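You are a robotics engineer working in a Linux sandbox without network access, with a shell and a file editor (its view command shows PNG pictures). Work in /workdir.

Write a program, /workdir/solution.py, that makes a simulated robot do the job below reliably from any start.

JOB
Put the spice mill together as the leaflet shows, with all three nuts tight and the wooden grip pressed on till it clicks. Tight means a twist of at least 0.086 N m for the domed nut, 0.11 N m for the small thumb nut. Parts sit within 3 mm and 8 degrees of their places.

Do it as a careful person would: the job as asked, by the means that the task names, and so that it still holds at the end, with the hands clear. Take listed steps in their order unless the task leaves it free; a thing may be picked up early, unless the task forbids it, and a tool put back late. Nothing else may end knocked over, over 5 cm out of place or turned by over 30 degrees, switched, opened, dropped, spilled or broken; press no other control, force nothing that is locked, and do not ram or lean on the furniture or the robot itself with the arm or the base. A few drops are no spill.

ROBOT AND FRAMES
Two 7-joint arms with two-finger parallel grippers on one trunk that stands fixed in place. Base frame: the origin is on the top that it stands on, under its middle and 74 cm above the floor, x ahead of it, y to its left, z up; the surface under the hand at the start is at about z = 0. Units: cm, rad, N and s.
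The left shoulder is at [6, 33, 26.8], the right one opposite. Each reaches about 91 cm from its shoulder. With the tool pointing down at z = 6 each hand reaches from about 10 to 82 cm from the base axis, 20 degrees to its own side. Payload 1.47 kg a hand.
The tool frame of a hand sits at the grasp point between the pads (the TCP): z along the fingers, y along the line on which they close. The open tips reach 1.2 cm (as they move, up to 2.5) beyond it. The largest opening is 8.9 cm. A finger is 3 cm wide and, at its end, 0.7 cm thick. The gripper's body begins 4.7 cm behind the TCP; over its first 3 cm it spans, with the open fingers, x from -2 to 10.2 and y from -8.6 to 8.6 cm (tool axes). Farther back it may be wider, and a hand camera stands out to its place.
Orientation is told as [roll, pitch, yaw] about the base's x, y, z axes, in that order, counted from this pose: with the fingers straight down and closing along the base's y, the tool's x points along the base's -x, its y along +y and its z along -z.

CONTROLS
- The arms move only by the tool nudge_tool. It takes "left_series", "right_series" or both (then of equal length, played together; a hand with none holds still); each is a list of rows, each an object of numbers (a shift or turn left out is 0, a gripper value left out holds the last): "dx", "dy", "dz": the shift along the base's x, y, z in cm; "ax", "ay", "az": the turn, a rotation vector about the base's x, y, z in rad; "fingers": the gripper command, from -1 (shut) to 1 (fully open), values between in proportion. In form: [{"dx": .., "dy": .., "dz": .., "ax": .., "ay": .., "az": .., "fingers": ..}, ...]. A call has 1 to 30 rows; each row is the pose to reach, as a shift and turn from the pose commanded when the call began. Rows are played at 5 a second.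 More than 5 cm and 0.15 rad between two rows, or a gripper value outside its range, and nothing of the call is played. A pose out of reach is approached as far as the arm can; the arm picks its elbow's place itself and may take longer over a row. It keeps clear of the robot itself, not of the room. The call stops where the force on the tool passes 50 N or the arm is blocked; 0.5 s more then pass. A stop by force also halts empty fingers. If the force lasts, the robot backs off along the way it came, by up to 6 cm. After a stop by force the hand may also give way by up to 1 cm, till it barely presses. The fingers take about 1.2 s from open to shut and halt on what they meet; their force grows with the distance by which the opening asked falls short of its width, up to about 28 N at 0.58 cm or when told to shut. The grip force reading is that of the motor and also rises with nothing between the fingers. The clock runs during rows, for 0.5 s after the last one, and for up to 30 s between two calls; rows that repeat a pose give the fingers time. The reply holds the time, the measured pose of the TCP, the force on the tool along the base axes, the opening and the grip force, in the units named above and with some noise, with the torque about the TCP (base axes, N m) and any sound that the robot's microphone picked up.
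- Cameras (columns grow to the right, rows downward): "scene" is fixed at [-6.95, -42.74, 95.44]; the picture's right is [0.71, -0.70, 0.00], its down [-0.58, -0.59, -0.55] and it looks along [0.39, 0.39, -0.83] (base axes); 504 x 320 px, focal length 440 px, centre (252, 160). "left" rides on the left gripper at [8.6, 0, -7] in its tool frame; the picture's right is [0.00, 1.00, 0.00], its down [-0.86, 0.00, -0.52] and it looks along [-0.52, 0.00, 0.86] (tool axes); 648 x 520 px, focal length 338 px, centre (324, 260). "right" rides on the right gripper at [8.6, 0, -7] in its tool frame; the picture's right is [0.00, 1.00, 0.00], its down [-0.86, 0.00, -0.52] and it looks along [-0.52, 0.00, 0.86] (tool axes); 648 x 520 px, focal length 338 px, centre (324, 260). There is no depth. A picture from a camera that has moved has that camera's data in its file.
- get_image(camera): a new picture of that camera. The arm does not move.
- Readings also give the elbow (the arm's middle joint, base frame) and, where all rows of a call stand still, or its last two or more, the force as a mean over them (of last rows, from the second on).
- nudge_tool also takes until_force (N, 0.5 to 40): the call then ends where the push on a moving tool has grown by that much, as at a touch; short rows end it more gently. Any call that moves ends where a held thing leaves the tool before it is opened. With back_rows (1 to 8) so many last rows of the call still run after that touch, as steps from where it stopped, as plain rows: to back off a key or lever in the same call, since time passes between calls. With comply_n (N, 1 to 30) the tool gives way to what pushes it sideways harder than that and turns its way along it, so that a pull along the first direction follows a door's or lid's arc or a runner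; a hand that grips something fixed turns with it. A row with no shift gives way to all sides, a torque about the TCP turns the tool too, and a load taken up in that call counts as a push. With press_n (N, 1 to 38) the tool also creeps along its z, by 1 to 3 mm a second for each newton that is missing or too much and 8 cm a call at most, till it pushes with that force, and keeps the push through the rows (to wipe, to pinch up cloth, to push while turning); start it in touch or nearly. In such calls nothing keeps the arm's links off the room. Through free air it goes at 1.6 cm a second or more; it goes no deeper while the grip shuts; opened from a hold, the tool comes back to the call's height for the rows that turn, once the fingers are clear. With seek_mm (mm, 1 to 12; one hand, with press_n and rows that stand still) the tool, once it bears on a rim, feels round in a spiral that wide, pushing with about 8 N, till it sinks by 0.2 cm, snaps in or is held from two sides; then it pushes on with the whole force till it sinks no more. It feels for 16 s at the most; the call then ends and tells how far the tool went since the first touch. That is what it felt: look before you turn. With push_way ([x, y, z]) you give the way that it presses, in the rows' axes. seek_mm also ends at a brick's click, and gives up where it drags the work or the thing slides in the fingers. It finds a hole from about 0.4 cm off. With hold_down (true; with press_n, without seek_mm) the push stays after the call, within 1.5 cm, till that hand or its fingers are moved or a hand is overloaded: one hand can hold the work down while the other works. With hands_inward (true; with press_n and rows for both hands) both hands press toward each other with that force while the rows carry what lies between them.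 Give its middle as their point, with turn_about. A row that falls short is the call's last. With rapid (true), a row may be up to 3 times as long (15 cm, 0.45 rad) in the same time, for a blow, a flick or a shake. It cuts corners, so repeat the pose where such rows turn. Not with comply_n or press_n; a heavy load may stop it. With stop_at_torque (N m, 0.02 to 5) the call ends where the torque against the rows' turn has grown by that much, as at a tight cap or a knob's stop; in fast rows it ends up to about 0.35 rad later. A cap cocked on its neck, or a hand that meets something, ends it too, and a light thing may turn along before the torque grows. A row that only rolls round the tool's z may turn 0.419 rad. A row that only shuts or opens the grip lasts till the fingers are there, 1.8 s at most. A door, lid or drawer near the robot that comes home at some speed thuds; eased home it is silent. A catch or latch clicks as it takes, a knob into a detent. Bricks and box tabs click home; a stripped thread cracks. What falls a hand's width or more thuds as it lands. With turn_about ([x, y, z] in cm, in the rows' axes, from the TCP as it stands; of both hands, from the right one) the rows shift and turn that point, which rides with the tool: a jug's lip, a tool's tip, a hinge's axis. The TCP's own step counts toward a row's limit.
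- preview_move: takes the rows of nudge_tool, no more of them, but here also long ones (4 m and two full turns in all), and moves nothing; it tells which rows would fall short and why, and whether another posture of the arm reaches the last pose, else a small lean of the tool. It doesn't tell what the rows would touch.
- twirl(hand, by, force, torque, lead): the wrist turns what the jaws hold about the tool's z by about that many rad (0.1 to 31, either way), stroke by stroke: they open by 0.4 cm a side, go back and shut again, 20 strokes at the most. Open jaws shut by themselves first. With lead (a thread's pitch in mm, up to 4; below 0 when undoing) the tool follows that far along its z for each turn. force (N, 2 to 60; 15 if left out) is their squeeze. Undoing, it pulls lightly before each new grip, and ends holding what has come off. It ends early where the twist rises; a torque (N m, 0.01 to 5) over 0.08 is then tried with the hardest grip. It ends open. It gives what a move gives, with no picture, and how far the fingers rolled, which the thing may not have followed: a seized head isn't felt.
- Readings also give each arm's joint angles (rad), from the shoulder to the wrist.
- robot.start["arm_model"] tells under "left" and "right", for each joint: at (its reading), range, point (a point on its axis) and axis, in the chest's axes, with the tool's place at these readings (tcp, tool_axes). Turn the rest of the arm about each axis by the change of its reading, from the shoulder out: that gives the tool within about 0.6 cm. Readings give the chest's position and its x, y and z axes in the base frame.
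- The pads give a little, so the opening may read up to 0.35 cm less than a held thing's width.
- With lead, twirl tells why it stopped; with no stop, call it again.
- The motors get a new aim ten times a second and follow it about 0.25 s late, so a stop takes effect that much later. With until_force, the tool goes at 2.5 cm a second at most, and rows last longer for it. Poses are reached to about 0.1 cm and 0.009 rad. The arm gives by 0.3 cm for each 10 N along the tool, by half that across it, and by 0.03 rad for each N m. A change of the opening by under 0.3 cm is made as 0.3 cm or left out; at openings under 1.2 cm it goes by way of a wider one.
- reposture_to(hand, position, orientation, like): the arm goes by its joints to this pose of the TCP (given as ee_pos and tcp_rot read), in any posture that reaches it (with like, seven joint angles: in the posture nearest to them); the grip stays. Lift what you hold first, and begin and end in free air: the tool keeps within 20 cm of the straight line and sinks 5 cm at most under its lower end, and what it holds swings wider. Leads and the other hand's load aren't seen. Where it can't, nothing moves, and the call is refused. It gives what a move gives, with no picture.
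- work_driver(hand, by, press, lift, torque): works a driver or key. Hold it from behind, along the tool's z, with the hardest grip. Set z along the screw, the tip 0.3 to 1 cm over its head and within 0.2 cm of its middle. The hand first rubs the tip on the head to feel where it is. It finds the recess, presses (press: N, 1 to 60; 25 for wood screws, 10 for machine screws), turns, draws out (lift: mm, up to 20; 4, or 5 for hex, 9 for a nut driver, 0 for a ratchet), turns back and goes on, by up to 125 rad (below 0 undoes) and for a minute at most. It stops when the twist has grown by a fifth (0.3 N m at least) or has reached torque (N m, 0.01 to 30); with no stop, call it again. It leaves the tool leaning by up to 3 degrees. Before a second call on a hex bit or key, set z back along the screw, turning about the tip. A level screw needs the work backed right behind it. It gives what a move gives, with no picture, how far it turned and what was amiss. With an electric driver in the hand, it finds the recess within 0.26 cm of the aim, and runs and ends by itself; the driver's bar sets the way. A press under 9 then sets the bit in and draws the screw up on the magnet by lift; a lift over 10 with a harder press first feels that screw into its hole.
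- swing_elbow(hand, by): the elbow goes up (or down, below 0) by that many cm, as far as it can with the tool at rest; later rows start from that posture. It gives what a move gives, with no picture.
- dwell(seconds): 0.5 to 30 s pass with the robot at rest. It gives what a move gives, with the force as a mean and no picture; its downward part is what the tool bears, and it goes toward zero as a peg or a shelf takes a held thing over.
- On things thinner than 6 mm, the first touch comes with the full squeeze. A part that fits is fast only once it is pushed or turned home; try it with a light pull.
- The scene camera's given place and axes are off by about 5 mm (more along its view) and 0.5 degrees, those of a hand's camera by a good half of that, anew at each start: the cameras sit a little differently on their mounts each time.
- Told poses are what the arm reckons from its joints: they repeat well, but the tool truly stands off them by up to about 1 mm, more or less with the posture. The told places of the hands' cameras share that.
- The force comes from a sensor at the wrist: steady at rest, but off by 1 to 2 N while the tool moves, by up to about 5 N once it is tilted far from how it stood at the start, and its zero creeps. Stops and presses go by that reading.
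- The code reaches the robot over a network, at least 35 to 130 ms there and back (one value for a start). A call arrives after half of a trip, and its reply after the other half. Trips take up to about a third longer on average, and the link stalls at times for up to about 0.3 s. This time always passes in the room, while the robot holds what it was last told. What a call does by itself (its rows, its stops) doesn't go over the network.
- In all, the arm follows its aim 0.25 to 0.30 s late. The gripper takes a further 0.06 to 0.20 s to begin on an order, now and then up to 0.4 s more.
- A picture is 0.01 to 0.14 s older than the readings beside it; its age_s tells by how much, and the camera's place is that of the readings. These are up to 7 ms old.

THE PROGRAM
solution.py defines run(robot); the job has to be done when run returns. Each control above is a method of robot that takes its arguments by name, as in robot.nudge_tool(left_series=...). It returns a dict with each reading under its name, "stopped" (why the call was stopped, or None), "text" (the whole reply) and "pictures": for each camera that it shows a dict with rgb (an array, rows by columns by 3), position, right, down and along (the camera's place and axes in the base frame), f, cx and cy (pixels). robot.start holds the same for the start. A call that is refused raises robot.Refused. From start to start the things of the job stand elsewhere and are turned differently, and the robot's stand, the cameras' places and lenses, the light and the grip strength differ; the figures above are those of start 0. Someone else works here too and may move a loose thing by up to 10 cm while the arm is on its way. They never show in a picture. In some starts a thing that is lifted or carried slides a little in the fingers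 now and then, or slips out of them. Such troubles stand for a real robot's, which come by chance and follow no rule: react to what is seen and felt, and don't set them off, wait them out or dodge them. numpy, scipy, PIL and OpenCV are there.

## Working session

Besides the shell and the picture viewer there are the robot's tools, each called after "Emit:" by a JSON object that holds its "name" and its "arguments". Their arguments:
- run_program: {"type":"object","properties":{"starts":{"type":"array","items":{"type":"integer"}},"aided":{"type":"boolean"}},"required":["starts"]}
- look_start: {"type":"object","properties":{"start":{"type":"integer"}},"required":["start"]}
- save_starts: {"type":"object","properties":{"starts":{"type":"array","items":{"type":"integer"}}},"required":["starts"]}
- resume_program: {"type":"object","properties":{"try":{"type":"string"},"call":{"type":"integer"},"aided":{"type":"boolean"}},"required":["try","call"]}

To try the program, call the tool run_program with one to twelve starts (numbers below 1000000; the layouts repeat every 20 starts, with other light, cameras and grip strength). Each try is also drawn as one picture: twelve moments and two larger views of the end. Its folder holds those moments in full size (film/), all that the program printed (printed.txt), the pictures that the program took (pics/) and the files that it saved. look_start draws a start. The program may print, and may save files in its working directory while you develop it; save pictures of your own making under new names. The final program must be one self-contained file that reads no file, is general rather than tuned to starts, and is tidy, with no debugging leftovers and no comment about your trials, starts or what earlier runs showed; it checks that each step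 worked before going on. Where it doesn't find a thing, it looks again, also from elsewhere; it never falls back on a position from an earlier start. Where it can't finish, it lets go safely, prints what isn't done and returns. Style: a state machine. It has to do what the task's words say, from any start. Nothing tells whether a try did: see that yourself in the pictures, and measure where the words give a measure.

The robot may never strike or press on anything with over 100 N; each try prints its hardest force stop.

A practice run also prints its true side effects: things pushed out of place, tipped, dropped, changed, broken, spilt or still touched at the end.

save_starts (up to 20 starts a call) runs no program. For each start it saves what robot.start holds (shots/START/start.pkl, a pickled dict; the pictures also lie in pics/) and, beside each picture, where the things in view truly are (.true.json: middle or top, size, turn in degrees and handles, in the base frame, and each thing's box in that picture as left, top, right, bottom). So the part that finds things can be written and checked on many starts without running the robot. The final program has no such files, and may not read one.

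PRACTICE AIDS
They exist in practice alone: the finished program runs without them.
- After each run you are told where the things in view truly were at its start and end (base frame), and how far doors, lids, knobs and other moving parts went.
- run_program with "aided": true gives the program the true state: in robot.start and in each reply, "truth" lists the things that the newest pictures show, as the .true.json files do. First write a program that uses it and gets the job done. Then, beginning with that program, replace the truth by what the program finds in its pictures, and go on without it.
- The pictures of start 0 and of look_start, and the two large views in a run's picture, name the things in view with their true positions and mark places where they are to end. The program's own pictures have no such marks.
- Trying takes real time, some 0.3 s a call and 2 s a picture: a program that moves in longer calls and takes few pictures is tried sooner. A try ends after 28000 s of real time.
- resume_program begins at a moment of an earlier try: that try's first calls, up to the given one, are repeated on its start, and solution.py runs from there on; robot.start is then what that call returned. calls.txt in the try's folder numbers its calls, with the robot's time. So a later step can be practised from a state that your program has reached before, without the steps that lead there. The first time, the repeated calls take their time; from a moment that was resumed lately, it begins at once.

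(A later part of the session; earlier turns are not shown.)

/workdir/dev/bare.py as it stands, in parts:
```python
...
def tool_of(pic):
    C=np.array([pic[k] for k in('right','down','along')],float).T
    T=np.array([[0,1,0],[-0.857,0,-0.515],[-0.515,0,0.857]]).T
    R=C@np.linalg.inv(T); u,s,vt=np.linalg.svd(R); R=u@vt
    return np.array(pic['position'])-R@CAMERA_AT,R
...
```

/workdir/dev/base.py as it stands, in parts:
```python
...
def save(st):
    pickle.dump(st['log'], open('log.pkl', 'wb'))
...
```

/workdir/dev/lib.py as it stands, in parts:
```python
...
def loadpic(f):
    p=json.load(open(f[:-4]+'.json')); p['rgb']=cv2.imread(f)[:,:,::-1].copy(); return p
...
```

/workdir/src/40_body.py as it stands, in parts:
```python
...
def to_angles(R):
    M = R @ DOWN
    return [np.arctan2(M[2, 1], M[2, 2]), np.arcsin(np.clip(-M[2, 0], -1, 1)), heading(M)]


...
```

Emit:
{"name": "run_program", "arguments": {"starts": [182,183,184,186,187,189,192,193,194,196,198,199]}}

```text
start 182: the program ran to its end; ended at 1488 s after 748 calls; force stops 0; side effects: none; picture: runs/044_start182/film.png
truly, at the start (base frame, cm): spice mill box middle [35.0, 10.1, 4.8], turned -93.0 degrees; spice drawer middle [25.6, 30.5, 2.4], turned -90.0 degrees; mill spindle middle [41.5, 29.3, 7.4], turned -90.0 degrees; cone burr middle [35.6, 30.1, 1.8], turned 75.0 degrees; ring burr middle [41.3, 39.2, 1.8], turned -50.0 degrees; red hopper middle [28.0, 42.0, 3.3], turned 0.0 degrees; hopper cover middle [32.4, -13.2, 2.1], turned 88.0 degrees; spacer collar middle [46.9, -23.3, 1.0], turned 27.0 degrees; iron crank middle [39.5, -12.8, 2.3], turned -99.0 degrees; crank washer middle [22.5, -5.0, 2.0], turned -90.0 degrees; small thumb nut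 middle [16.7, -15.2, 1.0], turned -11.0 degrees; small thumb nut middle [24.8, -26.0, 1.0], turned -133.0 degrees; domed nut middle [34.9, -23.4, 1.9], turned 36.0 degrees; wooden crank grip middle [51.6, -14.7, 1.3], turned -178.0 degrees; crank board middle [32.5, -12.5, 1.3], turned -90.0 degrees; spice mill leaflet middle [58.0, 21.0, 13.3], turned -90.0 degrees
truly, at the end (base frame, cm): spice mill box middle [35.0, 10.1, 4.8], turned -93.0 degrees; spice drawer middle [32.9, 10.3, 2.8], turned -93.0 degrees; ring burr middle [34.9, 10.2, 8.2], turned -93.0 degrees; red hopper middle [34.9, 10.2, 10.5], turned -94.0 degrees; hopper cover middle [34.9, 10.2, 13.7], turned 28.0 degrees; spacer collar middle [34.9, 10.2, 15.5], turned 104.0 degrees; iron crank middle [34.8, 6.0, 17.2], turned -92.0 degrees; crank washer middle [34.9, 10.2, 17.2], turned 150.0 degrees; small thumb nut middle [34.5, 3.4, 9.5], turned -111.0 degrees; small thumb nut middle [35.3, 16.9, 9.5], turned 153.0 degrees; domed nut middle [34.9, 10.2, 18.4], turned 82.0 degrees; wooden crank grip middle [34.7, 1.7, 18.4], turned -109.0 degrees; burr board middle [32.5, 36.5, 1.9], turned -90.0 degrees
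The spice mill is put together.

start 183: the program ran to its end; ended at 1499 s after 756 calls; force stops 0; side effects: none; picture: runs/044_start183/film.png
truly, at the start (base frame, cm): spice mill box middle [35.5, 11.9, 4.8], turned -96.0 degrees; spice drawer middle [25.6, 30.5, 2.4], turned -90.0 degrees; mill spindle middle [41.5, 29.3, 7.4], turned -90.0 degrees; cone burr middle [43.1, 33.6, 1.8], turned -166.0 degrees; ring burr middle [41.5, 43.5, 1.8], turned -90.0 degrees; red hopper middle [28.0, 42.0, 3.3], turned 0.0 degrees; hopper cover middle [30.4, -15.2, 2.1], turned -16.0 degrees; spacer collar middle [47.3, -16.4, 1.0], turned -121.0 degrees; iron crank middle [42.6, -8.5, 2.0], turned -18.0 degrees; crank washer middle [22.5, -5.0, 2.0], turned -90.0 degrees; small thumb nut middle [20.9, -15.8, 1.8], turned 130.0 degrees; small thumb nut middle [21.2, -29.8, 1.0], turned -121.0 degrees; domed nut middle [36.4, -0.4, 1.5], turned 71.0 degrees; wooden crank grip middle [40.2, -25.4, 1.3], turned -152.0 degrees; spice mill leaflet middle [58.0, 21.0, 13.3], turned -90.0 degrees; burr board middle [32.5, 36.5, 1.9], turned -90.0 degrees
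truly, at the end (base frame, cm): spice mill box middle [35.4, 11.9, 4.8], turned -95.0 degrees; spice drawer middle [33.3, 12.1, 2.8], turned -95.0 degrees; red hopper middle [35.3, 12.0, 10.5], turned -96.0 degrees; hopper cover middle [35.3, 12.0, 13.7], turned -114.0 degrees; spacer collar middle [35.3, 12.0, 15.5], turned -66.0 degrees; iron crank middle [35.0, 7.8, 17.2], turned -94.0 degrees; crank washer middle [35.3, 12.0, 17.2], turned 146.0 degrees; small thumb nut middle [36.0, 18.7, 9.5], turned 55.0 degrees; small thumb nut middle [34.7, 5.2, 9.5], turned -64.0 degrees; domed nut middle [35.3, 12.0, 18.4], turned -153.0 degrees; wooden crank grip middle [34.7, 3.5, 18.4], turned -156.0 degrees; burr board middle [32.5, 36.5, 1.9], turned -90.0 degrees
The spice mill is put together.

start 184: the program ran to its end; ended at 1619 s after 798 calls; force stops 0; side effects: none; picture: runs/044_start184/film.png
truly, at the start (base frame, cm): spice mill box middle [36.1, 7.2, 4.8], turned -91.0 degrees; spice drawer middle [25.6, 25.5, 2.4], turned -90.0 degrees; mill spindle middle [41.5, 24.3, 7.4], turned -90.0 degrees; cone burr middle [38.2, 29.7, 1.8], turned -63.0 degrees; ring burr middle [42.9, 39.1, 1.8], turned -135.0 degrees; red hopper middle [28.0, 37.0, 3.3], turned 0.0 degrees; hopper cover middle [29.2, -20.6, 2.1], turned 96.0 degrees; spacer collar middle [36.9, -12.0, 1.3], turned 2.0 degrees; iron crank middle [45.3, -20.4, 2.0], turned 17.0 degrees; crank washer middle [22.5, -10.0, 2.0], turned -90.0 degrees; small thumb nut middle [20.2, -20.5, 1.8], turned -90.0 degrees; domed nut middle [47.8, -12.2, 1.5], turned 36.0 degrees; wooden crank grip middle [45.8, -29.6, 1.6], turned -89.0 degrees; crank board middle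 [32.5, -17.5, 1.3], turned -90.0 degrees; spice mill leaflet middle [58.0, 16.0, 13.3], turned -90.0 degrees; burr board middle [32.5, 31.5, 1.9], turned -90.0 degrees
truly, at the end (base frame, cm): spice mill box middle [36.0, 7.1, 4.8], turned -91.0 degrees; spice drawer middle [33.9, 7.2, 2.8], turned -91.0 degrees; red hopper middle [35.9, 7.2, 10.5], turned 89.0 degrees; hopper cover middle [35.9, 7.2, 13.7], turned 135.0 degrees; spacer collar middle [35.8, 7.2, 15.5], turned 13.0 degrees; iron crank middle [36.0, 3.0, 17.2], turned -88.0 degrees; crank washer middle [35.8, 7.2, 17.2], turned 150.0 degrees; small thumb nut middle [35.8, 0.4, 9.5], turned -5.0 degrees; domed nut middle [35.9, 7.2, 18.4], turned -177.0 degrees; wooden crank grip middle [36.1, -1.3, 18.4], turned -19.0 degrees; burr board middle [32.5, 31.5, 1.9], turned -90.0 degrees
The spice mill is put together.

start 186: the program ran to its end; ended at 1464 s after 743 calls; force stops 0; side effects: none; picture: runs/044_start186/film.png
truly, at the start (base frame, cm): spice mill box middle [37.9, 13.8, 4.8], turned -88.0 degrees; spice drawer middle [25.6, 30.5, 2.4], turned -90.0 degrees; mill spindle middle [41.5, 29.3, 7.4], turned -90.0 degrees; cone burr middle [44.0, 35.7, 1.8], turned 35.0 degrees; ring burr middle [43.3, 43.1, 1.8], turned -90.0 degrees; red hopper middle [28.0, 42.0, 3.3], turned 0.0 degrees; hopper cover middle [31.3, -2.9, 2.1], turned -5.0 degrees; spacer collar middle [44.0, -15.3, 1.3], turned 0.0 degrees; iron crank middle [44.8, -21.6, 2.0], turned -29.0 degrees; crank washer middle [22.5, -5.0, 2.0], turned -90.0 degrees; small thumb nut middle [19.1, -14.6, 1.8], turned -88.0 degrees; small thumb nut middle [31.1, -30.5, 1.0], turned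 142.0 degrees; domed nut middle [22.5, -10.5, 1.9], turned -90.0 degrees; wooden crank grip middle [41.9, -2.0, 2.1], turned 144.0 degrees; crank board middle [32.5, -12.5, 1.3], turned -90.0 degrees; spice mill leaflet middle [58.0, 21.0, 13.3], turned -90.0 degrees
truly, at the end (base frame, cm): spice mill box middle [37.8, 13.8, 4.8], turned -88.0 degrees; spice drawer middle [35.7, 13.8, 2.8], turned -88.0 degrees; red hopper middle [37.7, 13.9, 10.5], turned 91.0 degrees; hopper cover middle [37.8, 13.9, 13.7], turned -134.0 degrees; iron crank middle [37.9, 9.7, 17.2], turned -88.0 degrees; small thumb nut middle [37.9, 7.0, 9.5], turned -51.0 degrees; domed nut middle [37.7, 13.8, 18.4], turned -99.0 degrees; wooden crank grip middle [38.1, 5.4, 18.4], turned -47.0 degrees; burr board middle [32.5, 36.5, 1.9], turned -90.0 degrees
The spice mill is put together.

start 187: the program ran to its end; ended at 2271 s after 1140 calls; force stops 5, the hardest at 52 N; side effects: none; picture: runs/044_start187/film.png
truly, at the start (base frame, cm): spice mill box middle [35.4, 2.7, 4.8], turned -90.0 degrees; spice drawer middle [33.3, 19.4, 2.4], turned 23.0 degrees; mill spindle middle [41.5, 19.3, 7.4], turned -90.0 degrees; cone burr middle [41.5, 26.5, 1.8], turned -90.0 degrees; ring burr middle [41.5, 33.5, 1.8], turned -90.0 degrees; red hopper middle [28.0, 32.0, 3.3], turned 0.0 degrees; hopper cover middle [33.0, -28.0, 2.1], turned -90.0 degrees; spacer collar middle [47.2, -31.9, 1.0], turned -77.0 degrees; iron crank middle [43.5, -15.8, 2.8], turned 41.0 degrees; crank washer middle [22.5, -15.0, 2.0], turned -90.0 degrees; small thumb nut middle [11.7, -23.1, 1.0], turned -141.0 degrees; small thumb nut middle [26.7, -38.7, 1.0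], turned -79.0 degrees; domed nut middle [24.7, -20.7, 1.9], turned -55.0 degrees; wooden crank grip middle [42.5, -27.0, 2.1], turned 112.0 degrees; spice mill leaflet middle [58.0, 11.0, 13.3], turned -90.0 degrees; burr board middle [32.5, 26.5, 1.9], turned -90.0 degrees
truly, at the end (base frame, cm): spice mill box middle [35.4, 2.7, 4.8], turned -90.0 degrees; spice drawer middle [33.3, 2.7, 2.8], turned -90.0 degrees; red hopper middle [35.2, 2.8, 10.5], turned 89.0 degrees; hopper cover middle [35.3, 2.8, 13.7], turned -33.0 degrees; spacer collar middle [35.3, 2.7, 15.5], turned 121.0 degrees; iron crank middle [38.3, -0.1, 15.8], turned -44.0 degrees; small thumb nut middle [35.3, 9.5, 9.5], turned -91.0 degrees; small thumb nut middle [35.2, -4.1, 9.5], turned -153.0 degrees; domed nut middle [35.3, 2.8, 18.5], turned -137.0 degrees; wooden crank grip middle [41.4, -3.2, 18.7], turned -151.0 degrees; burr board middle [32.5, 26.5, 1.9], turned -90.0 degrees
CARRY: the left thumb nut slipped out
INSERT: the crank does not go in
Not done: grip.

start 189: the program ran to its end; ended at 1617 s after 802 calls; force stops 0; side effects: none; picture: runs/044_start189/film.png
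truly, at the start (base frame, cm): spice mill box middle [36.6, -5.0, 4.8], turned -86.0 degrees; spice drawer middle [25.6, 15.5, 2.4], turned -90.0 degrees; mill spindle middle [41.5, 14.3, 7.4], turned -90.0 degrees; cone burr middle [38.0, 13.3, 1.8], turned -7.0 degrees; ring burr middle [45.0, 32.6, 1.7], turned 7.0 degrees; red hopper middle [35.5, 30.6, 3.3], turned -88.0 degrees; hopper cover middle [31.9, -27.9, 2.1], turned -4.0 degrees; spacer collar middle [37.0, -17.5, 1.3], turned -68.0 degrees; iron crank middle [44.2, -40.2, 1.8], turned -109.0 degrees; crank washer middle [22.5, -20.0, 2.0], turned -90.0 degrees; small thumb nut middle [16.6, -26.1, 1.0], turned 146.0 degrees; small thumb nut middle [22.5, -43.9, 1.0], turned -4.0 degrees; domed nut middle [43.4, -30.3, 1.9], turned -70.0 degrees; wooden crank grip middle [37.1, -40.8, 1.3], turned -39.0 degrees; spice mill leaflet middle [58.5, 5.0, 13.3], turned -90.0 degrees; crank board middle [32.5, -27.5, 1.3], turned -90.0 degrees
truly, at the end (base frame, cm): spice mill box middle [36.5, -5.0, 4.8], turned -86.0 degrees; spice drawer middle [34.4, -5.1, 2.8], turned -86.0 degrees; ring burr middle [36.4, -5.0, 8.2], turned 93.0 degrees; red hopper middle [36.4, -4.9, 10.5], turned 93.0 degrees; hopper cover middle [36.5, -5.0, 13.7], turned 13.0 degrees; spacer collar middle [36.4, -5.0, 15.5], turned -133.0 degrees; iron crank middle [36.7, -9.2, 17.2], turned -86.0 degrees; crank washer middle [36.4, -5.0, 17.2], turned -100.0 degrees; small thumb nut middle [36.9, -11.8, 9.5], turned -79.0 degrees; small thumb nut middle [36.0, 1.8, 9.5], turned 84.0 degrees; domed nut middle [36.4, -5.0, 18.4], turned -7.0 degrees; wooden crank grip middle [37.0, -13.5, 18.4], turned -42.0 degrees;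 crank board middle [32.5, -27.5, 1.3], turned -90.0 degrees
The spice mill is put together.

start 192: the program ran to its end; ended at 1774 s after 869 calls; force stops 0; side effects: none; picture: runs/044_start192/film.png
truly, at the start (base frame, cm): spice mill box middle [30.5, 7.0, 4.8], turned 65.0 degrees; spice drawer middle [20.6, 25.5, 2.4], turned -90.0 degrees; mill spindle middle [36.5, 24.3, 7.4], turned -90.0 degrees; cone burr middle [35.9, 28.3, 1.8], turned 138.0 degrees; ring burr middle [36.5, 38.5, 1.8], turned -90.0 degrees; red hopper middle [23.0, 37.0, 3.3], turned 0.0 degrees; hopper cover middle [28.1, -26.8, 2.1], turned 105.0 degrees; spacer collar middle [27.4, -17.2, 1.3], turned -161.0 degrees; iron crank middle [42.6, -17.3, 1.8], turned -69.0 degrees; crank washer middle [17.5, -10.0, 2.0], turned -90.0 degrees; small thumb nut middle [5.0, -20.3, 1.0], turned -44.0 degrees; domed nut middle [32.1, -11.3, 1.9], turned 159.0 degrees; wooden crank grip middle [36.1, -29.5, 1.7], turned -117.0 degrees; spice mill leaflet middle [53.0, 16.0, 13.3], turned -90.0 degrees; crank board middle [27.5, -17.5, 1.3], turned -90.0 degrees; burr board middle [27.5, 31.5, 1.9], turned -90.0 degrees
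truly, at the end (base frame, cm): spice mill box middle [30.8, 6.9, 4.8], turned -85.0 degrees; spice drawer middle [28.7, 6.7, 2.8], turned -85.0 degrees; red hopper middle [30.7, 7.0, 10.5], turned -86.0 degrees; hopper cover middle [30.7, 6.9, 13.7], turned 156.0 degrees; spacer collar middle [30.7, 6.9, 15.5], turned -122.0 degrees; iron crank middle [31.2, 2.7, 17.2], turned -83.0 degrees; crank washer middle [30.7, 6.9, 17.2], turned 151.0 degrees; small thumb nut middle [31.2, 0.1, 9.5], turned -107.0 degrees; small thumb nut middle [30.2, 13.7, 9.5], turned 179.0 degrees; domed nut middle [30.7, 6.9, 18.4], turned -135.0 degrees; wooden crank grip middle [31.7, -1.5, 18.4], turned 14.0 degrees; burr board middle [27.5, 31.5, 1.9], turned -90.0 degrees
The spice mill is put together.

start 193: the program ran to its end; ended at 2009 s after 959 calls; force stops 0; side effects: none; picture: runs/044_start193/film.png
truly, at the start (base frame, cm): spice mill box middle [34.7, 2.3, 4.8], turned -175.0 degrees; spice drawer middle [25.6, 20.5, 2.4], turned -90.0 degrees; mill spindle middle [41.5, 19.3, 7.4], turned -90.0 degrees; cone burr middle [37.3, 16.0, 1.8], turned 125.0 degrees; ring burr middle [42.1, 31.6, 1.8], turned 12.0 degrees; red hopper middle [28.0, 32.0, 3.3], turned 0.0 degrees; hopper cover middle [36.2, -22.4, 2.1], turned 2.0 degrees; spacer collar middle [30.3, -10.9, 1.0], turned 43.0 degrees; iron crank middle [43.7, -13.8, 2.0], turned 14.0 degrees; crank washer middle [22.5, -15.0, 2.0], turned -90.0 degrees; small thumb nut middle [17.1, -23.3, 1.0], turned 116.0 degrees; small thumb nut middle [24.3, -37.4, 1.0], turned -122.0 degrees; domed nut middle [27.6, -24.3, 1.9], turned 159.0 degrees; wooden crank grip middle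 [35.2, -30.8, 2.1], turned -140.0 degrees; spice mill leaflet middle [58.2, 12.5, 13.3], turned -89.0 degrees; crank board middle [32.5, -22.5, 1.3], turned -90.0 degrees
truly, at the end (base frame, cm): spice mill box middle [34.8, 1.6, 4.8], turned -82.0 degrees; spice drawer middle [32.8, 1.3, 2.8], turned -82.0 degrees; red hopper middle [34.7, 1.7, 10.5], turned -82.0 degrees; hopper cover middle [34.8, 1.7, 13.7], turned 134.0 degrees; spacer collar middle [34.8, 1.7, 15.5], turned 175.0 degrees; iron crank middle [35.4, -2.5, 17.2], turned -81.0 degrees; crank washer middle [34.8, 1.7, 17.2], turned -100.0 degrees; small thumb nut middle [35.7, -5.1, 9.5], turned -25.0 degrees; small thumb nut middle [33.8, 8.3, 9.5], turned -164.0 degrees; domed nut middle [34.8, 1.6, 18.4], turned 79.0 degrees; wooden crank grip middle [36.1, -6.8, 18.4], turned 116.0 degrees; burr board middle [32.5, 26.5, 1.9], turned -90.0 degrees
CARRY: the hopper slipped out
GRASP: the right thumb nut slipped out
SET_DOWN: the right thumb nut slipped out
CARRY: the right thumb nut slipped out
SET_DOWN: the right thumb nut slipped out
CARRY: the domed nut slipped out
The spice mill is put together.

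start 194: the program ran to its end; ended at 1832 s after 877 calls; force stops 0; side effects: none; picture: runs/044_start194/film.png
truly, at the start (base frame, cm): spice mill box middle [36.0, 2.7, 4.8], turned -86.0 degrees; spice drawer middle [25.6, 20.5, 2.4], turned -90.0 degrees; mill spindle middle [41.5, 19.3, 7.4], turned -90.0 degrees; cone burr middle [36.4, 18.2, 1.8], turned 45.0 degrees; ring burr middle [41.5, 33.5, 1.8], turned -90.0 degrees; red hopper middle [28.0, 32.0, 3.3], turned 0.0 degrees; hopper cover middle [33.0, -28.0, 2.1], turned -90.0 degrees; spacer collar middle [33.8, -11.0, 1.1], turned -74.0 degrees; iron crank middle [40.6, -19.5, 2.0], turned -25.0 degrees; crank washer middle [22.5, -15.0, 2.0], turned -90.0 degrees; small thumb nut middle [14.5, -23.6, 1.0], turned 135.0 degrees; small thumb nut middle [17.8, -38.4, 1.0], turned 73.0 degrees; domed nut middle [31.7, -20.8, 1.9], turned -138.0 degrees; wooden crank grip middle [39.1, -37.5, 1.3], turned -104.0 degrees; spice mill leaflet middle [58.1, 11.5, 13.3], turned -90.0 degrees; burr board middle [32.5, 26.5, 1.9], turned -90.0 degrees
truly, at the end (base frame, cm): spice mill box middle [36.0, 2.7, 4.8], turned -86.0 degrees; spice drawer middle [33.9, 2.5, 2.8], turned -86.0 degrees; red hopper middle [35.9, 2.8, 10.5], turned -87.0 degrees; hopper cover middle [35.9, 2.7, 13.7], turned -32.0 degrees; spacer collar middle [35.9, 2.7, 15.5], turned 19.0 degrees; iron crank middle [36.4, -1.5, 17.2], turned -84.0 degrees; crank washer middle [35.9, 2.7, 17.2], turned -100.0 degrees; small thumb nut middle [35.4, 9.5, 9.5], turned 14.0 degrees; small thumb nut middle [36.3, -4.1, 9.5], turned -36.0 degrees; domed nut middle [36.0, 2.7, 18.5], turned -47.0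 degrees; wooden crank grip middle [36.8, -5.7, 18.4], turned -96.0 degrees; burr board middle [32.5, 26.5, 1.9], turned -90.0 degrees
CARRY: the cone slipped out
SET_DOWN: refused: it found no way there; nothing moved
The spice mill is put together.

start 196: the program ran to its end; ended at 694 s after 299 calls; force stops 0; side effects: none; picture: runs/044_start196/film.png
truly, at the start (base frame, cm): spice mill box middle [32.0, 7.0, 4.8], turned -88.0 degrees; spice drawer middle [20.6, 25.5, 2.4], turned -90.0 degrees; mill spindle middle [36.5, 24.3, 7.4], turned -90.0 degrees; cone burr middle [31.6, 26.4, 1.8], turned 17.0 degrees; ring burr middle [37.9, 34.1, 1.8], turned -78.0 degrees; red hopper middle [23.0, 37.0, 3.3], turned 0.0 degrees; hopper cover middle [28.0, -23.0, 2.1], turned -90.0 degrees; spacer collar middle [33.1, -14.4, 1.3], turned 51.0 degrees; iron crank middle [32.7, -5.6, 1.8], turned -169.0 degrees; small thumb nut middle [20.7, -35.2, 1.0], turned -125.0 degrees; domed nut middle [23.1, -14.5, 1.9], turned -64.0 degrees; wooden crank grip middle [40.0, -28.0, 2.1], turned -121.0 degrees; spice mill leaflet middle [53.0, 16.0, 13.3], turned -89.0 degrees; crank board middle [27.5, -17.5, 1.3], turned -90.0 degrees; burr board middle [27.5, 31.5, 1.9], turned -90.0 degrees
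truly, at the end (base frame, cm): spice mill box middle [32.1, 7.0, 4.8], turned -88.0 degrees; spice drawer middle [30.0, 7.0, 2.8], turned -88.0 degrees; mill spindle middle [32.0, 7.0, 11.5], turned 137.0 degrees; cone burr middle [32.0, 6.9, 8.2], turned -73.0 degrees; ring burr middle [38.5, -36.6, 1.0], turned -19.0 degrees; red hopper middle [23.0, 37.0, 3.3], turned 0.0 degrees; hopper cover middle [28.0, -23.0, 2.1], turned -90.0 degrees; spacer collar middle [33.1, -14.4, 1.3], turned 51.0 degrees; iron crank middle [32.7, -5.6, 1.8], turned -169.0 degrees; crank washer middle [17.5, -10.0, 2.0], turned -90.0 degrees; small thumb nut middle [20.9, -20.8, 1.8], turned -120.0 degrees; small thumb nut middle [20.7, -35.2, 1.0], turned -125.0 degrees; domed nut middle [23.1, -14.5, 1.9], turned -64.0 degrees; wooden crank grip middle [40.0, -28.0, 2.1], turned -121.0 degrees; burr board middle [27.5, 31.5, 1.9], turned -90.0 degrees
CARRY: the cone slipped out
GRASP: the cone slipped out
LINE_UP: the left hand was stopped: stopped in row 13 (left hand): the force on the tool changed by as much as was asked (hand on the other arm); the commanded pose now lies on the row's line, as far along as the tool got
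SET_DOWN: refused: it found no way there; nothing moved
SET_DOWN: the left arm fell short
SET_DOWN: the left arm fell short
SET_DOWN: the left arm fell short
SET_DOWN: the left arm fell short
SET_DOWN: refused: it found no way there; nothing moved
SET_DOWN: refused: it found no way there; nothing moved
SET_DOWN: refused: it found no way there; nothing moved
SET_DOWN: refused: it found no way there; nothing moved
SET_DOWN: refused: it found no way there; nothing moved
SET_DOWN: refused: it found no way there; nothing moved
SET_DOWN: refused: it found no way there; nothing moved
SET_DOWN: refused: it found no way there; nothing moved
SET_DOWN: refused: it found no way there; nothing moved
SET_DOWN: refused: it found no way there; nothing moved
SET_DOWN: refused: it found no way there; nothing moved
SET_DOWN: refused: it found no way there; nothing moved
SET_DOWN: refused: it found no way there; nothing moved
SET_DOWN: refused: it found no way there; nothing moved
SET_DOWN: refused: it found no way there; nothing moved
Not done: ring, hopper, right thumb nut, left thumb nut, cover, collar, crank, washer, domed nut, grip.

start 198: the program ran to its end; ended at 1651 s after 818 calls; force stops 0; side effects: none; picture: runs/044_start198/film.png
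truly, at the start (base frame, cm): spice mill box middle [37.0, -18.2, 4.8], turned -91.0 degrees; spice drawer middle [25.6, 0.5, 2.4], turned -90.0 degrees; mill spindle middle [41.5, -0.7, 7.4], turned -90.0 degrees; cone burr middle [34.3, -5.3, 1.5], turned 91.0 degrees; ring burr middle [41.4, 15.9, 1.8], turned 68.0 degrees; red hopper middle [28.0, 12.0, 3.3], turned 0.0 degrees; hopper cover middle [27.7, -45.4, 2.1], turned 149.0 degrees; spacer collar middle [46.9, -53.2, 1.0], turned -149.0 degrees; iron crank middle [33.2, -31.8, 2.0], turned 166.0 degrees; crank washer middle [22.5, -35.0, 2.0], turned -90.0 degrees; small thumb nut middle [11.9, -44.6, 1.0], turned 56.0 degrees; small thumb nut middle [7.8, -54.3, 1.0], turned 122.0 degrees; domed nut middle [41.9, -51.4, 1.9], turned 49.0 degrees; wooden crank grip middle [37.9, -39.4, 2.1], turned 82.0 degrees; spice mill leaflet middle [58.0, -9.0, 13.3], turned -90.0 degrees; burr board middle [32.5, 6.5, 1.9], turned -90.0 degrees
truly, at the end (base frame, cm): spice mill box middle [36.9, -18.2, 4.8], turned -92.0 degrees; spice drawer middle [34.8, -18.2, 2.8], turned -92.0 degrees; red hopper middle [36.7, -18.1, 10.5], turned -92.0 degrees; hopper cover middle [36.7, -18.2, 13.7], turned -159.0 degrees; spacer collar middle [36.7, -18.2, 15.5], turned 16.0 degrees; iron crank middle [36.7, -22.4, 17.2], turned -89.0 degrees; crank washer middle [36.7, -18.2, 17.2], turned -150.0 degrees; small thumb nut middle [36.6, -25.0, 9.5], turned 149.0 degrees; small thumb nut middle [37.0, -11.4, 9.5], turned 46.0 degrees; domed nut middle [36.7, -18.2, 18.4], turned -91.0 degrees; wooden crank grip middle [36.8, -26.7, 18.4], turned 10.0 degrees; crank board middle [32.5, -42.5, 1.3], turned -90.0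 degrees
GRASP: the cone slipped out
The spice mill is put together.

start 199: the program ran to its end; ended at 1741 s after 863 calls; force stops 0; side effects: none; picture: runs/044_start199/film.png
truly, at the start (base frame, cm): spice mill box middle [33.7, 4.7, 4.8], turned -86.0 degrees; spice drawer middle [20.6, 25.5, 2.4], turned -90.0 degrees; mill spindle middle [36.5, 24.3, 7.4], turned -90.0 degrees; cone burr middle [33.3, 28.3, 1.8], turned -53.0 degrees; ring burr middle [37.7, 39.0, 1.8], turned 175.0 degrees; red hopper middle [23.0, 37.0, 3.3], turned 0.0 degrees; hopper cover middle [29.9, -19.1, 2.1], turned 87.0 degrees; spacer collar middle [32.1, -27.9, 1.3], turned 3.0 degrees; iron crank middle [43.0, -19.0, 1.8], turned -46.0 degrees; crank washer middle [17.5, -10.0, 2.0], turned -90.0 degrees; small thumb nut middle [12.7, -16.3, 1.0], turned 56.0 degrees; domed nut middle [17.5, -15.5, 1.9], turned -90.0 degrees; wooden crank grip middle [22.6, -13.5, 2.1], turned -123.0 degrees; spice mill leaflet middle [53.4, 12.2, 13.3], turned -91.0 degrees; crank board middle [27.5, -17.5, 1.3], turned -90.0 degrees; burr board middle [27.5, 31.5, 1.9], turned -90.0 degrees
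truly, at the end (base frame, cm): spice mill box middle [33.7, 4.5, 4.8], turned -86.0 degrees; spice drawer middle [31.6, 4.4, 2.8], turned -86.0 degrees; red hopper middle [33.6, 4.6, 10.5], turned -87.0 degrees; hopper cover middle [33.6, 4.5, 13.7], turned 142.0 degrees; spacer collar middle [33.6, 4.5, 15.5], turned 53.0 degrees; iron crank middle [34.0, 0.3, 17.2], turned -85.0 degrees; small thumb nut middle [34.1, -2.3, 9.5], turned -20.0 degrees; domed nut middle [33.6, 4.5, 18.4], turned 103.0 degrees; wooden crank grip middle [34.3, -4.0, 18.4], turned -39.0 degrees; burr board middle [27.5, 31.5, 1.9], turned -90.0 degrees
SET_DOWN: the hopper slipped out
GRASP: the fingers met something beside the hopper
CARRY: the cover slipped out
The spice mill is put together.
```

```bash
cd /workdir; wc -l runs/044_start187/calls.txt; ls runs/044_start187/pics | grep png | sort -n | awk -F_ '$1>=560' | tr '\n' ' '; echo; ls runs/044_start196/pics | grep png | sort -n | tail -12 | tr '\n' ' '; tail -75 runs/044_start196/calls.txt | tr '\n' ';'
```

```text
1140 runs/044_start187/calls.txt
565_right.png 567_right.png 570_right.png 580_left.png 581_right.png 584_left.png 585_right.png 593_left.png 594_right.png 600_right.png 602_right.png 604_right.png 607_right.png 618_left.png 619_right.png 622_left.png 623_right.png 630_left.png 631_right.png 638_right.png 640_right.png 642_right.png 649_left.png 663_left.png 665_left.png 669_left.png 674_left.png 686_left.png 687_right.png 690_left.png 691_right.png 693_left.png 694_right.png 696_left.png 697_right.png 711_left.png 712_right.png 714_left.png 715_right.png 717_left.png 718_right.png 737_left.png 738_right.png 741_left.png 742_right.png 744_left.png 745_right.png 747_left.png 748_right.png 758_left.png 759_right.png 765_right.png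 770_right.png 775_right.png 784_left.png 785_right.png 788_left.png 789_right.png 796_left.png 797_right.png 802_right.png 806_right.png 809_right.png 825_right.png 829_right.png 836_left.png 845_left.png 846_right.png 849_left.png 850_right.png 913_left.png 914_right.png 920_right.png 922_right.png 924_right.png 927_right.png 938_left.png 939_right.png 942_left.png 943_right.png 945_left.png 946_right.png 948_left.png 949_right.png 963_left.png 964_right.png 966_left.png 967_right.png 969_left.png 970_right.png 979_left.png 980_right.png 987_right.png 990_right.png 992_right.png 994_right.png 996_right.png 998_right.png 1001_right.png 1005_right.png 1013_left.png 1022_left.png 1023_right.png 1026_left.png 1027_right.png 1036_left.png 1037_right.png 1056_left.png 1057_right.png 1073_left.png 1074_right.png 1079_right.png 1081_right.png 1095_right.png 1097_right.png 1110_right.png 1112_right.png 1114_right.png 1116_right.png 1118_right.png 1120_right.png 1125_left.png 1129_left.png 1133_right.png 1135_right.png 1137_right.png 1140_right.png 1143_left.png 1145_left.png 1147_left.png 1149_left.png 1151_left.png 1153_left.png 1157_right.png 1159_right.png 1161_right.png 1163_right.png 1166_left.png 1168_left.png 1170_left.png 1172_left.png 1174_left.png 1176_left.png 1178_left.png 1180_left.png 1182_left.png 1184_left.png 1188_right.png 1190_right.png 1192_right.png 1194_right.png 1196_right.png 1198_right.png 1200_right.png 1202_right.png 
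222_left.png 223_right.png 233_left.png 234_right.png 240_left.png 245_left.png 251_left.png 254_left.png 258_left.png 264_left.png 274_left.png 275_right.png 189 442.4 s get_image;190 442.6 s get_image;191 444.6 s nudge_tool;192 451.2 s nudge_tool;193 457.9 s nudge_tool;194 461.5 s nudge_tool;195 462.8 s nudge_tool;196 464.9 s nudge_tool;197 466.4 s nudge_tool;198 467.8 s nudge_tool;199 468.0 s get_image;200 468.1 s get_image;201 471.4 s reposture_to;202 473.6 s nudge_tool;203 476.1 s reposture_to;204 479.1 s nudge_tool;205 481.1 s nudge_tool;206 481.2 s get_image;207 483.2 s nudge_tool;208 485.4 s reposture_to;209 487.3 s nudge_tool;210 487.5 s get_image;211 509.1 s nudge_tool;212 511.5 s reposture_to;213 513.8 s nudge_tool;214 515.9 s nudge_tool;215 516.0 s get_image;216 517.4 s reposture_to;217 519.3 s nudge_tool;218 519.4 s get_image;219 521.4 s nudge_tool;220 523.6 s reposture_to;221 525.5 s nudge_tool;222 525.6 s get_image;223 536.9 s nudge_tool;224 538.3 s reposture_to;225 540.2 s nudge_tool;226 542.3 s nudge_tool;227 542.4 s get_image;228 543.7 s nudge_tool;229 547.6 s nudge_tool;230 549.3 s nudge_tool;231 552.2 s nudge_tool;232 554.6 s nudge_tool;233 556.1 s reposture_to;234 557.2 s nudge_tool;235 560.1 s reposture_to;236 562.4 s reposture_to;237 562.5 s get_image;238 562.6 s get_image;239 567.0 s nudge_tool;240 586.3 s nudge_tool;241 589.0 s reposture_to;242 591.3 s reposture_to;243 592.6 s nudge_tool;244 594.6 s nudge_tool;245 596.9 s reposture_to;246 599.5 s nudge_tool;247 601.2 s reposture_to;248 617.9 s nudge_tool;249 618.9 s nudge_tool;250 635.0 s nudge_tool;251 636.4 s reposture_to;252 638.1 s nudge_tool;253 653.4 s nudge_tool;254 654.4 s nudge_tool;255 655.8 s nudge_tool;256 657.5 s nudge_tool;257 671.2 s nudge_tool;258 677.9 s nudge_tool;259 683.4 s nudge_tool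;260 684.9 s nudge_tool;261 688.1 s nudge_tool;262 690.8 s reposture_to;263 693.6 s reposture_to;
```

View /workdir/runs/044_start187/film.png

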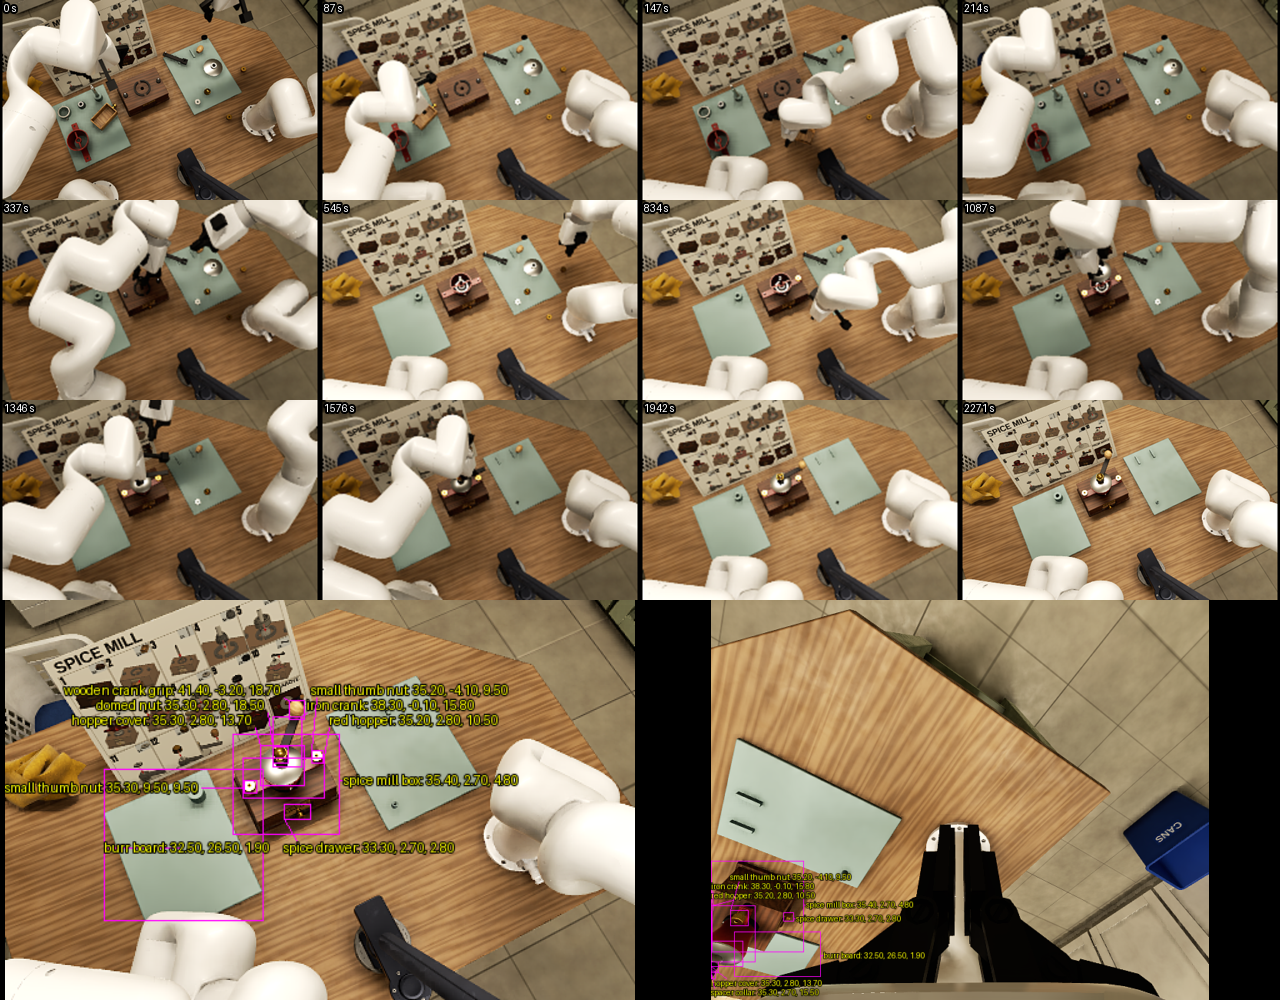

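View /workdir/runs/044_start196/film.png

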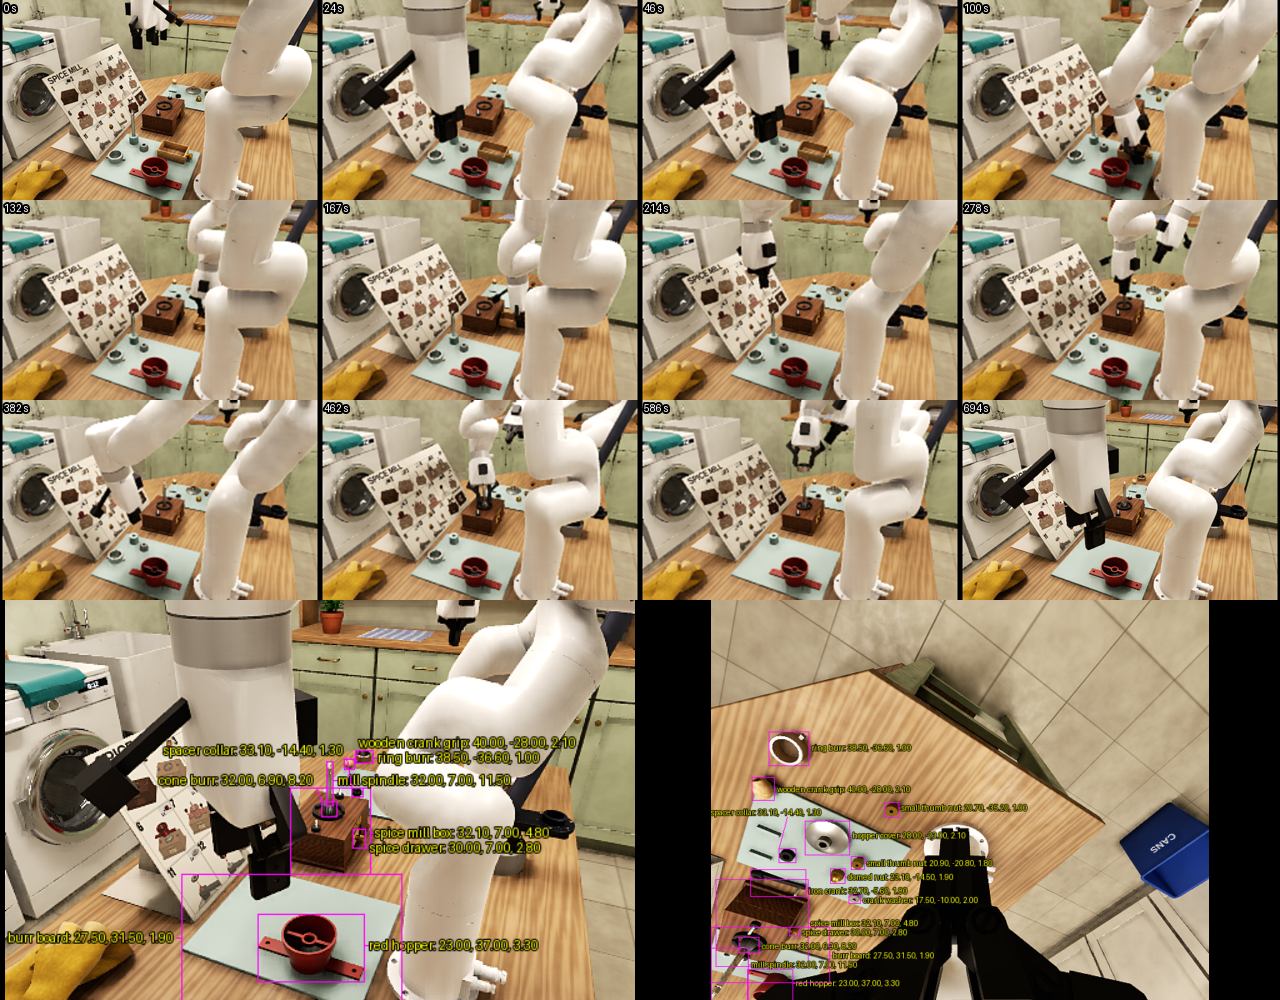

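```bash
cd /workdir/dev; export OMP_NUM_THREADS=1 OPENBLAS_NUM_THREADS=1; python - <<'E'
from PIL import Image, ImageDraw
names=['638_right','640_right','642_right','649_left','663_left','665_left','669_left','674_left','686_left','687_right','758_left','759_right']
W,H=432,346
sheet=Image.new('RGB',(4*W,4*H))
for i,n in enumerate(['044_start187/pics/'+n for n in names]+['044_start196/pics/'+n for n in('264_left','274_left','275_right')]):
    im=Image.open(f'../runs/{n}.png').convert('RGB')
    if i<12: im=im.crop((108,60,540,406))
    im=im.resize((W,H)).point(lambda v:int(255*(v/255)**0.7))
    ImageDraw.Draw(im).text((5,5),n,fill=(255,255,0))
    sheet.paste(im,((i%4)*W,(i//4)*H))
sheet.save('/tmp/o.png')
from bare import *
for n in('264_left','274_left','275_right'):
    p,R=tool_of(loadpic(f'../runs/044_start196/pics/{n}.png')); print(n,p,np.array(to_angles(R)))
E
cat ../src/40_body.py | sed -n 95,155p; grep -c . ../runs/044_start196/calls.txt
```

```text
264_left [31.83 31.41  8.26] [-0.   -0.59  3.04]
274_left [32.13  7.15 25.44] [ 0.   -0.59  2.91]
275_right [25.03  1.37 29.49] [ 0.   -0.63  0.7 ]

    def __init__(self, start, side):
        model, chest = start["arm_model"][side], np.array(start["chest position"])
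        self.rest, self.limits = np.array(model["at"]), np.array(model["range"])
        self.points, self.axes = np.array(model["point"]) + chest, unit(model["axis"])
        self.tcp, self.tool = np.array(model["tcp"]) + chest, np.array(model["tool_axes"]).T
        self.sense = np.sign(self.axes[0, 2])
        self.cross = np.cross(np.eye(3), self.axes[:, None])
        self.cross2 = self.cross @ self.cross

    def forward(self, q):
        """The tool's place and axes, and each joint's place and axis."""
        angle = (q - self.rest)[:, None, None]
        steps = np.eye(3) + np.sin(angle) * self.cross + (1 - np.cos(angle)) * self.cross2
        R, t, points, axes = np.eye(3), np.zeros(3), np.empty((7, 3)), np.empty((7, 3))
        for i in range(7):
            points[i], axes[i] = R @ self.points[i] + t, R @ self.axes[i]
            R = R @ steps[i]
            t = points[i] - R @ self.points[i]
        return R @ self.tcp + t, R @ self.tool, points, axes

    def inverse(self, p, R, q, margin=0.08):
        lo, hi = self.limits[:, 0] + margin, self.limits[:, 1] - margin
        for _ in range(40):
            tcp, tool, points, axes = self.forward(q)
            error = np.r_[(p - tcp) / 30, turn_vector(R @ tool.T)]
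            if np.abs(error).max() < 2e-3:
                return q
            J = np.r_[np.cross(axes, tcp - points).T / 30, axes.T]
            for _ in range(2):
                step = J.T @ np.linalg.solve(J @ J.T + 1e-4 * np.eye(6), error)
                blocked = ((q <= lo) & (step < 0)) | ((q >= hi) & (step > 0))
                if not blocked.any():
                    break
                J[:, blocked] = 0
            q = np.clip(q + step * min(1, 0.5 / (np.abs(step).max() + 1e-9)), lo, hi)
        return None

    def postures(self, p, R):
        """Joint angles for a pose, with the elbow high and with it to either side."""
        wrist = p - 22 * R[:, 2] - self.points[0]
        for sway in (0, -0.6, 0.6):
            q = np.array([self.sense * np.arctan2(wrist[1], wrist[0]) - 0.8 * sway, -0.4, sway, 2.3, 0, 1.0, 0])
            _, tool, _, axes = self.forward(q)
            q[6] = np.clip(turn_vector(swing(R[:, 2], tool[:, 2]) @ R @ tool.T) @ axes[6], -2.9, 2.9)
            q = self.inverse(p, R, q)
            if q is not None and q[1] > -1.4 and abs(q[2]) < 1.4 and abs(q[4]) < 1.7 and q[5] > 0.3:
                yield q

    @staticmethod
    def strain(q):
        limits = 2 * max(0, abs(q[6]) - 2.55) + max(0, 0.5 - q[5]) + 2 * max(0, q[3] - 2.7) + max(0, 1.6 - q[3])
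        return (0.3 + 4 * max(0, q[3] - 2.9)) * abs(q[2]) + 0.15 * abs(q[4]) + limits

    def link_blocks(self, q):
        """The column, the upper arm, the forearm and the wrist."""
        tcp, tool, points, _ = self.forward(q)
        return [link_block(points[0] * [1, 1, 0], points[0], 4.5), link_block(points[1], points[3], 6.5),
                link_block(points[3], points[4], 6), link_block(points[4], tcp - 19 * tool[:, 2], 5)]


263
```

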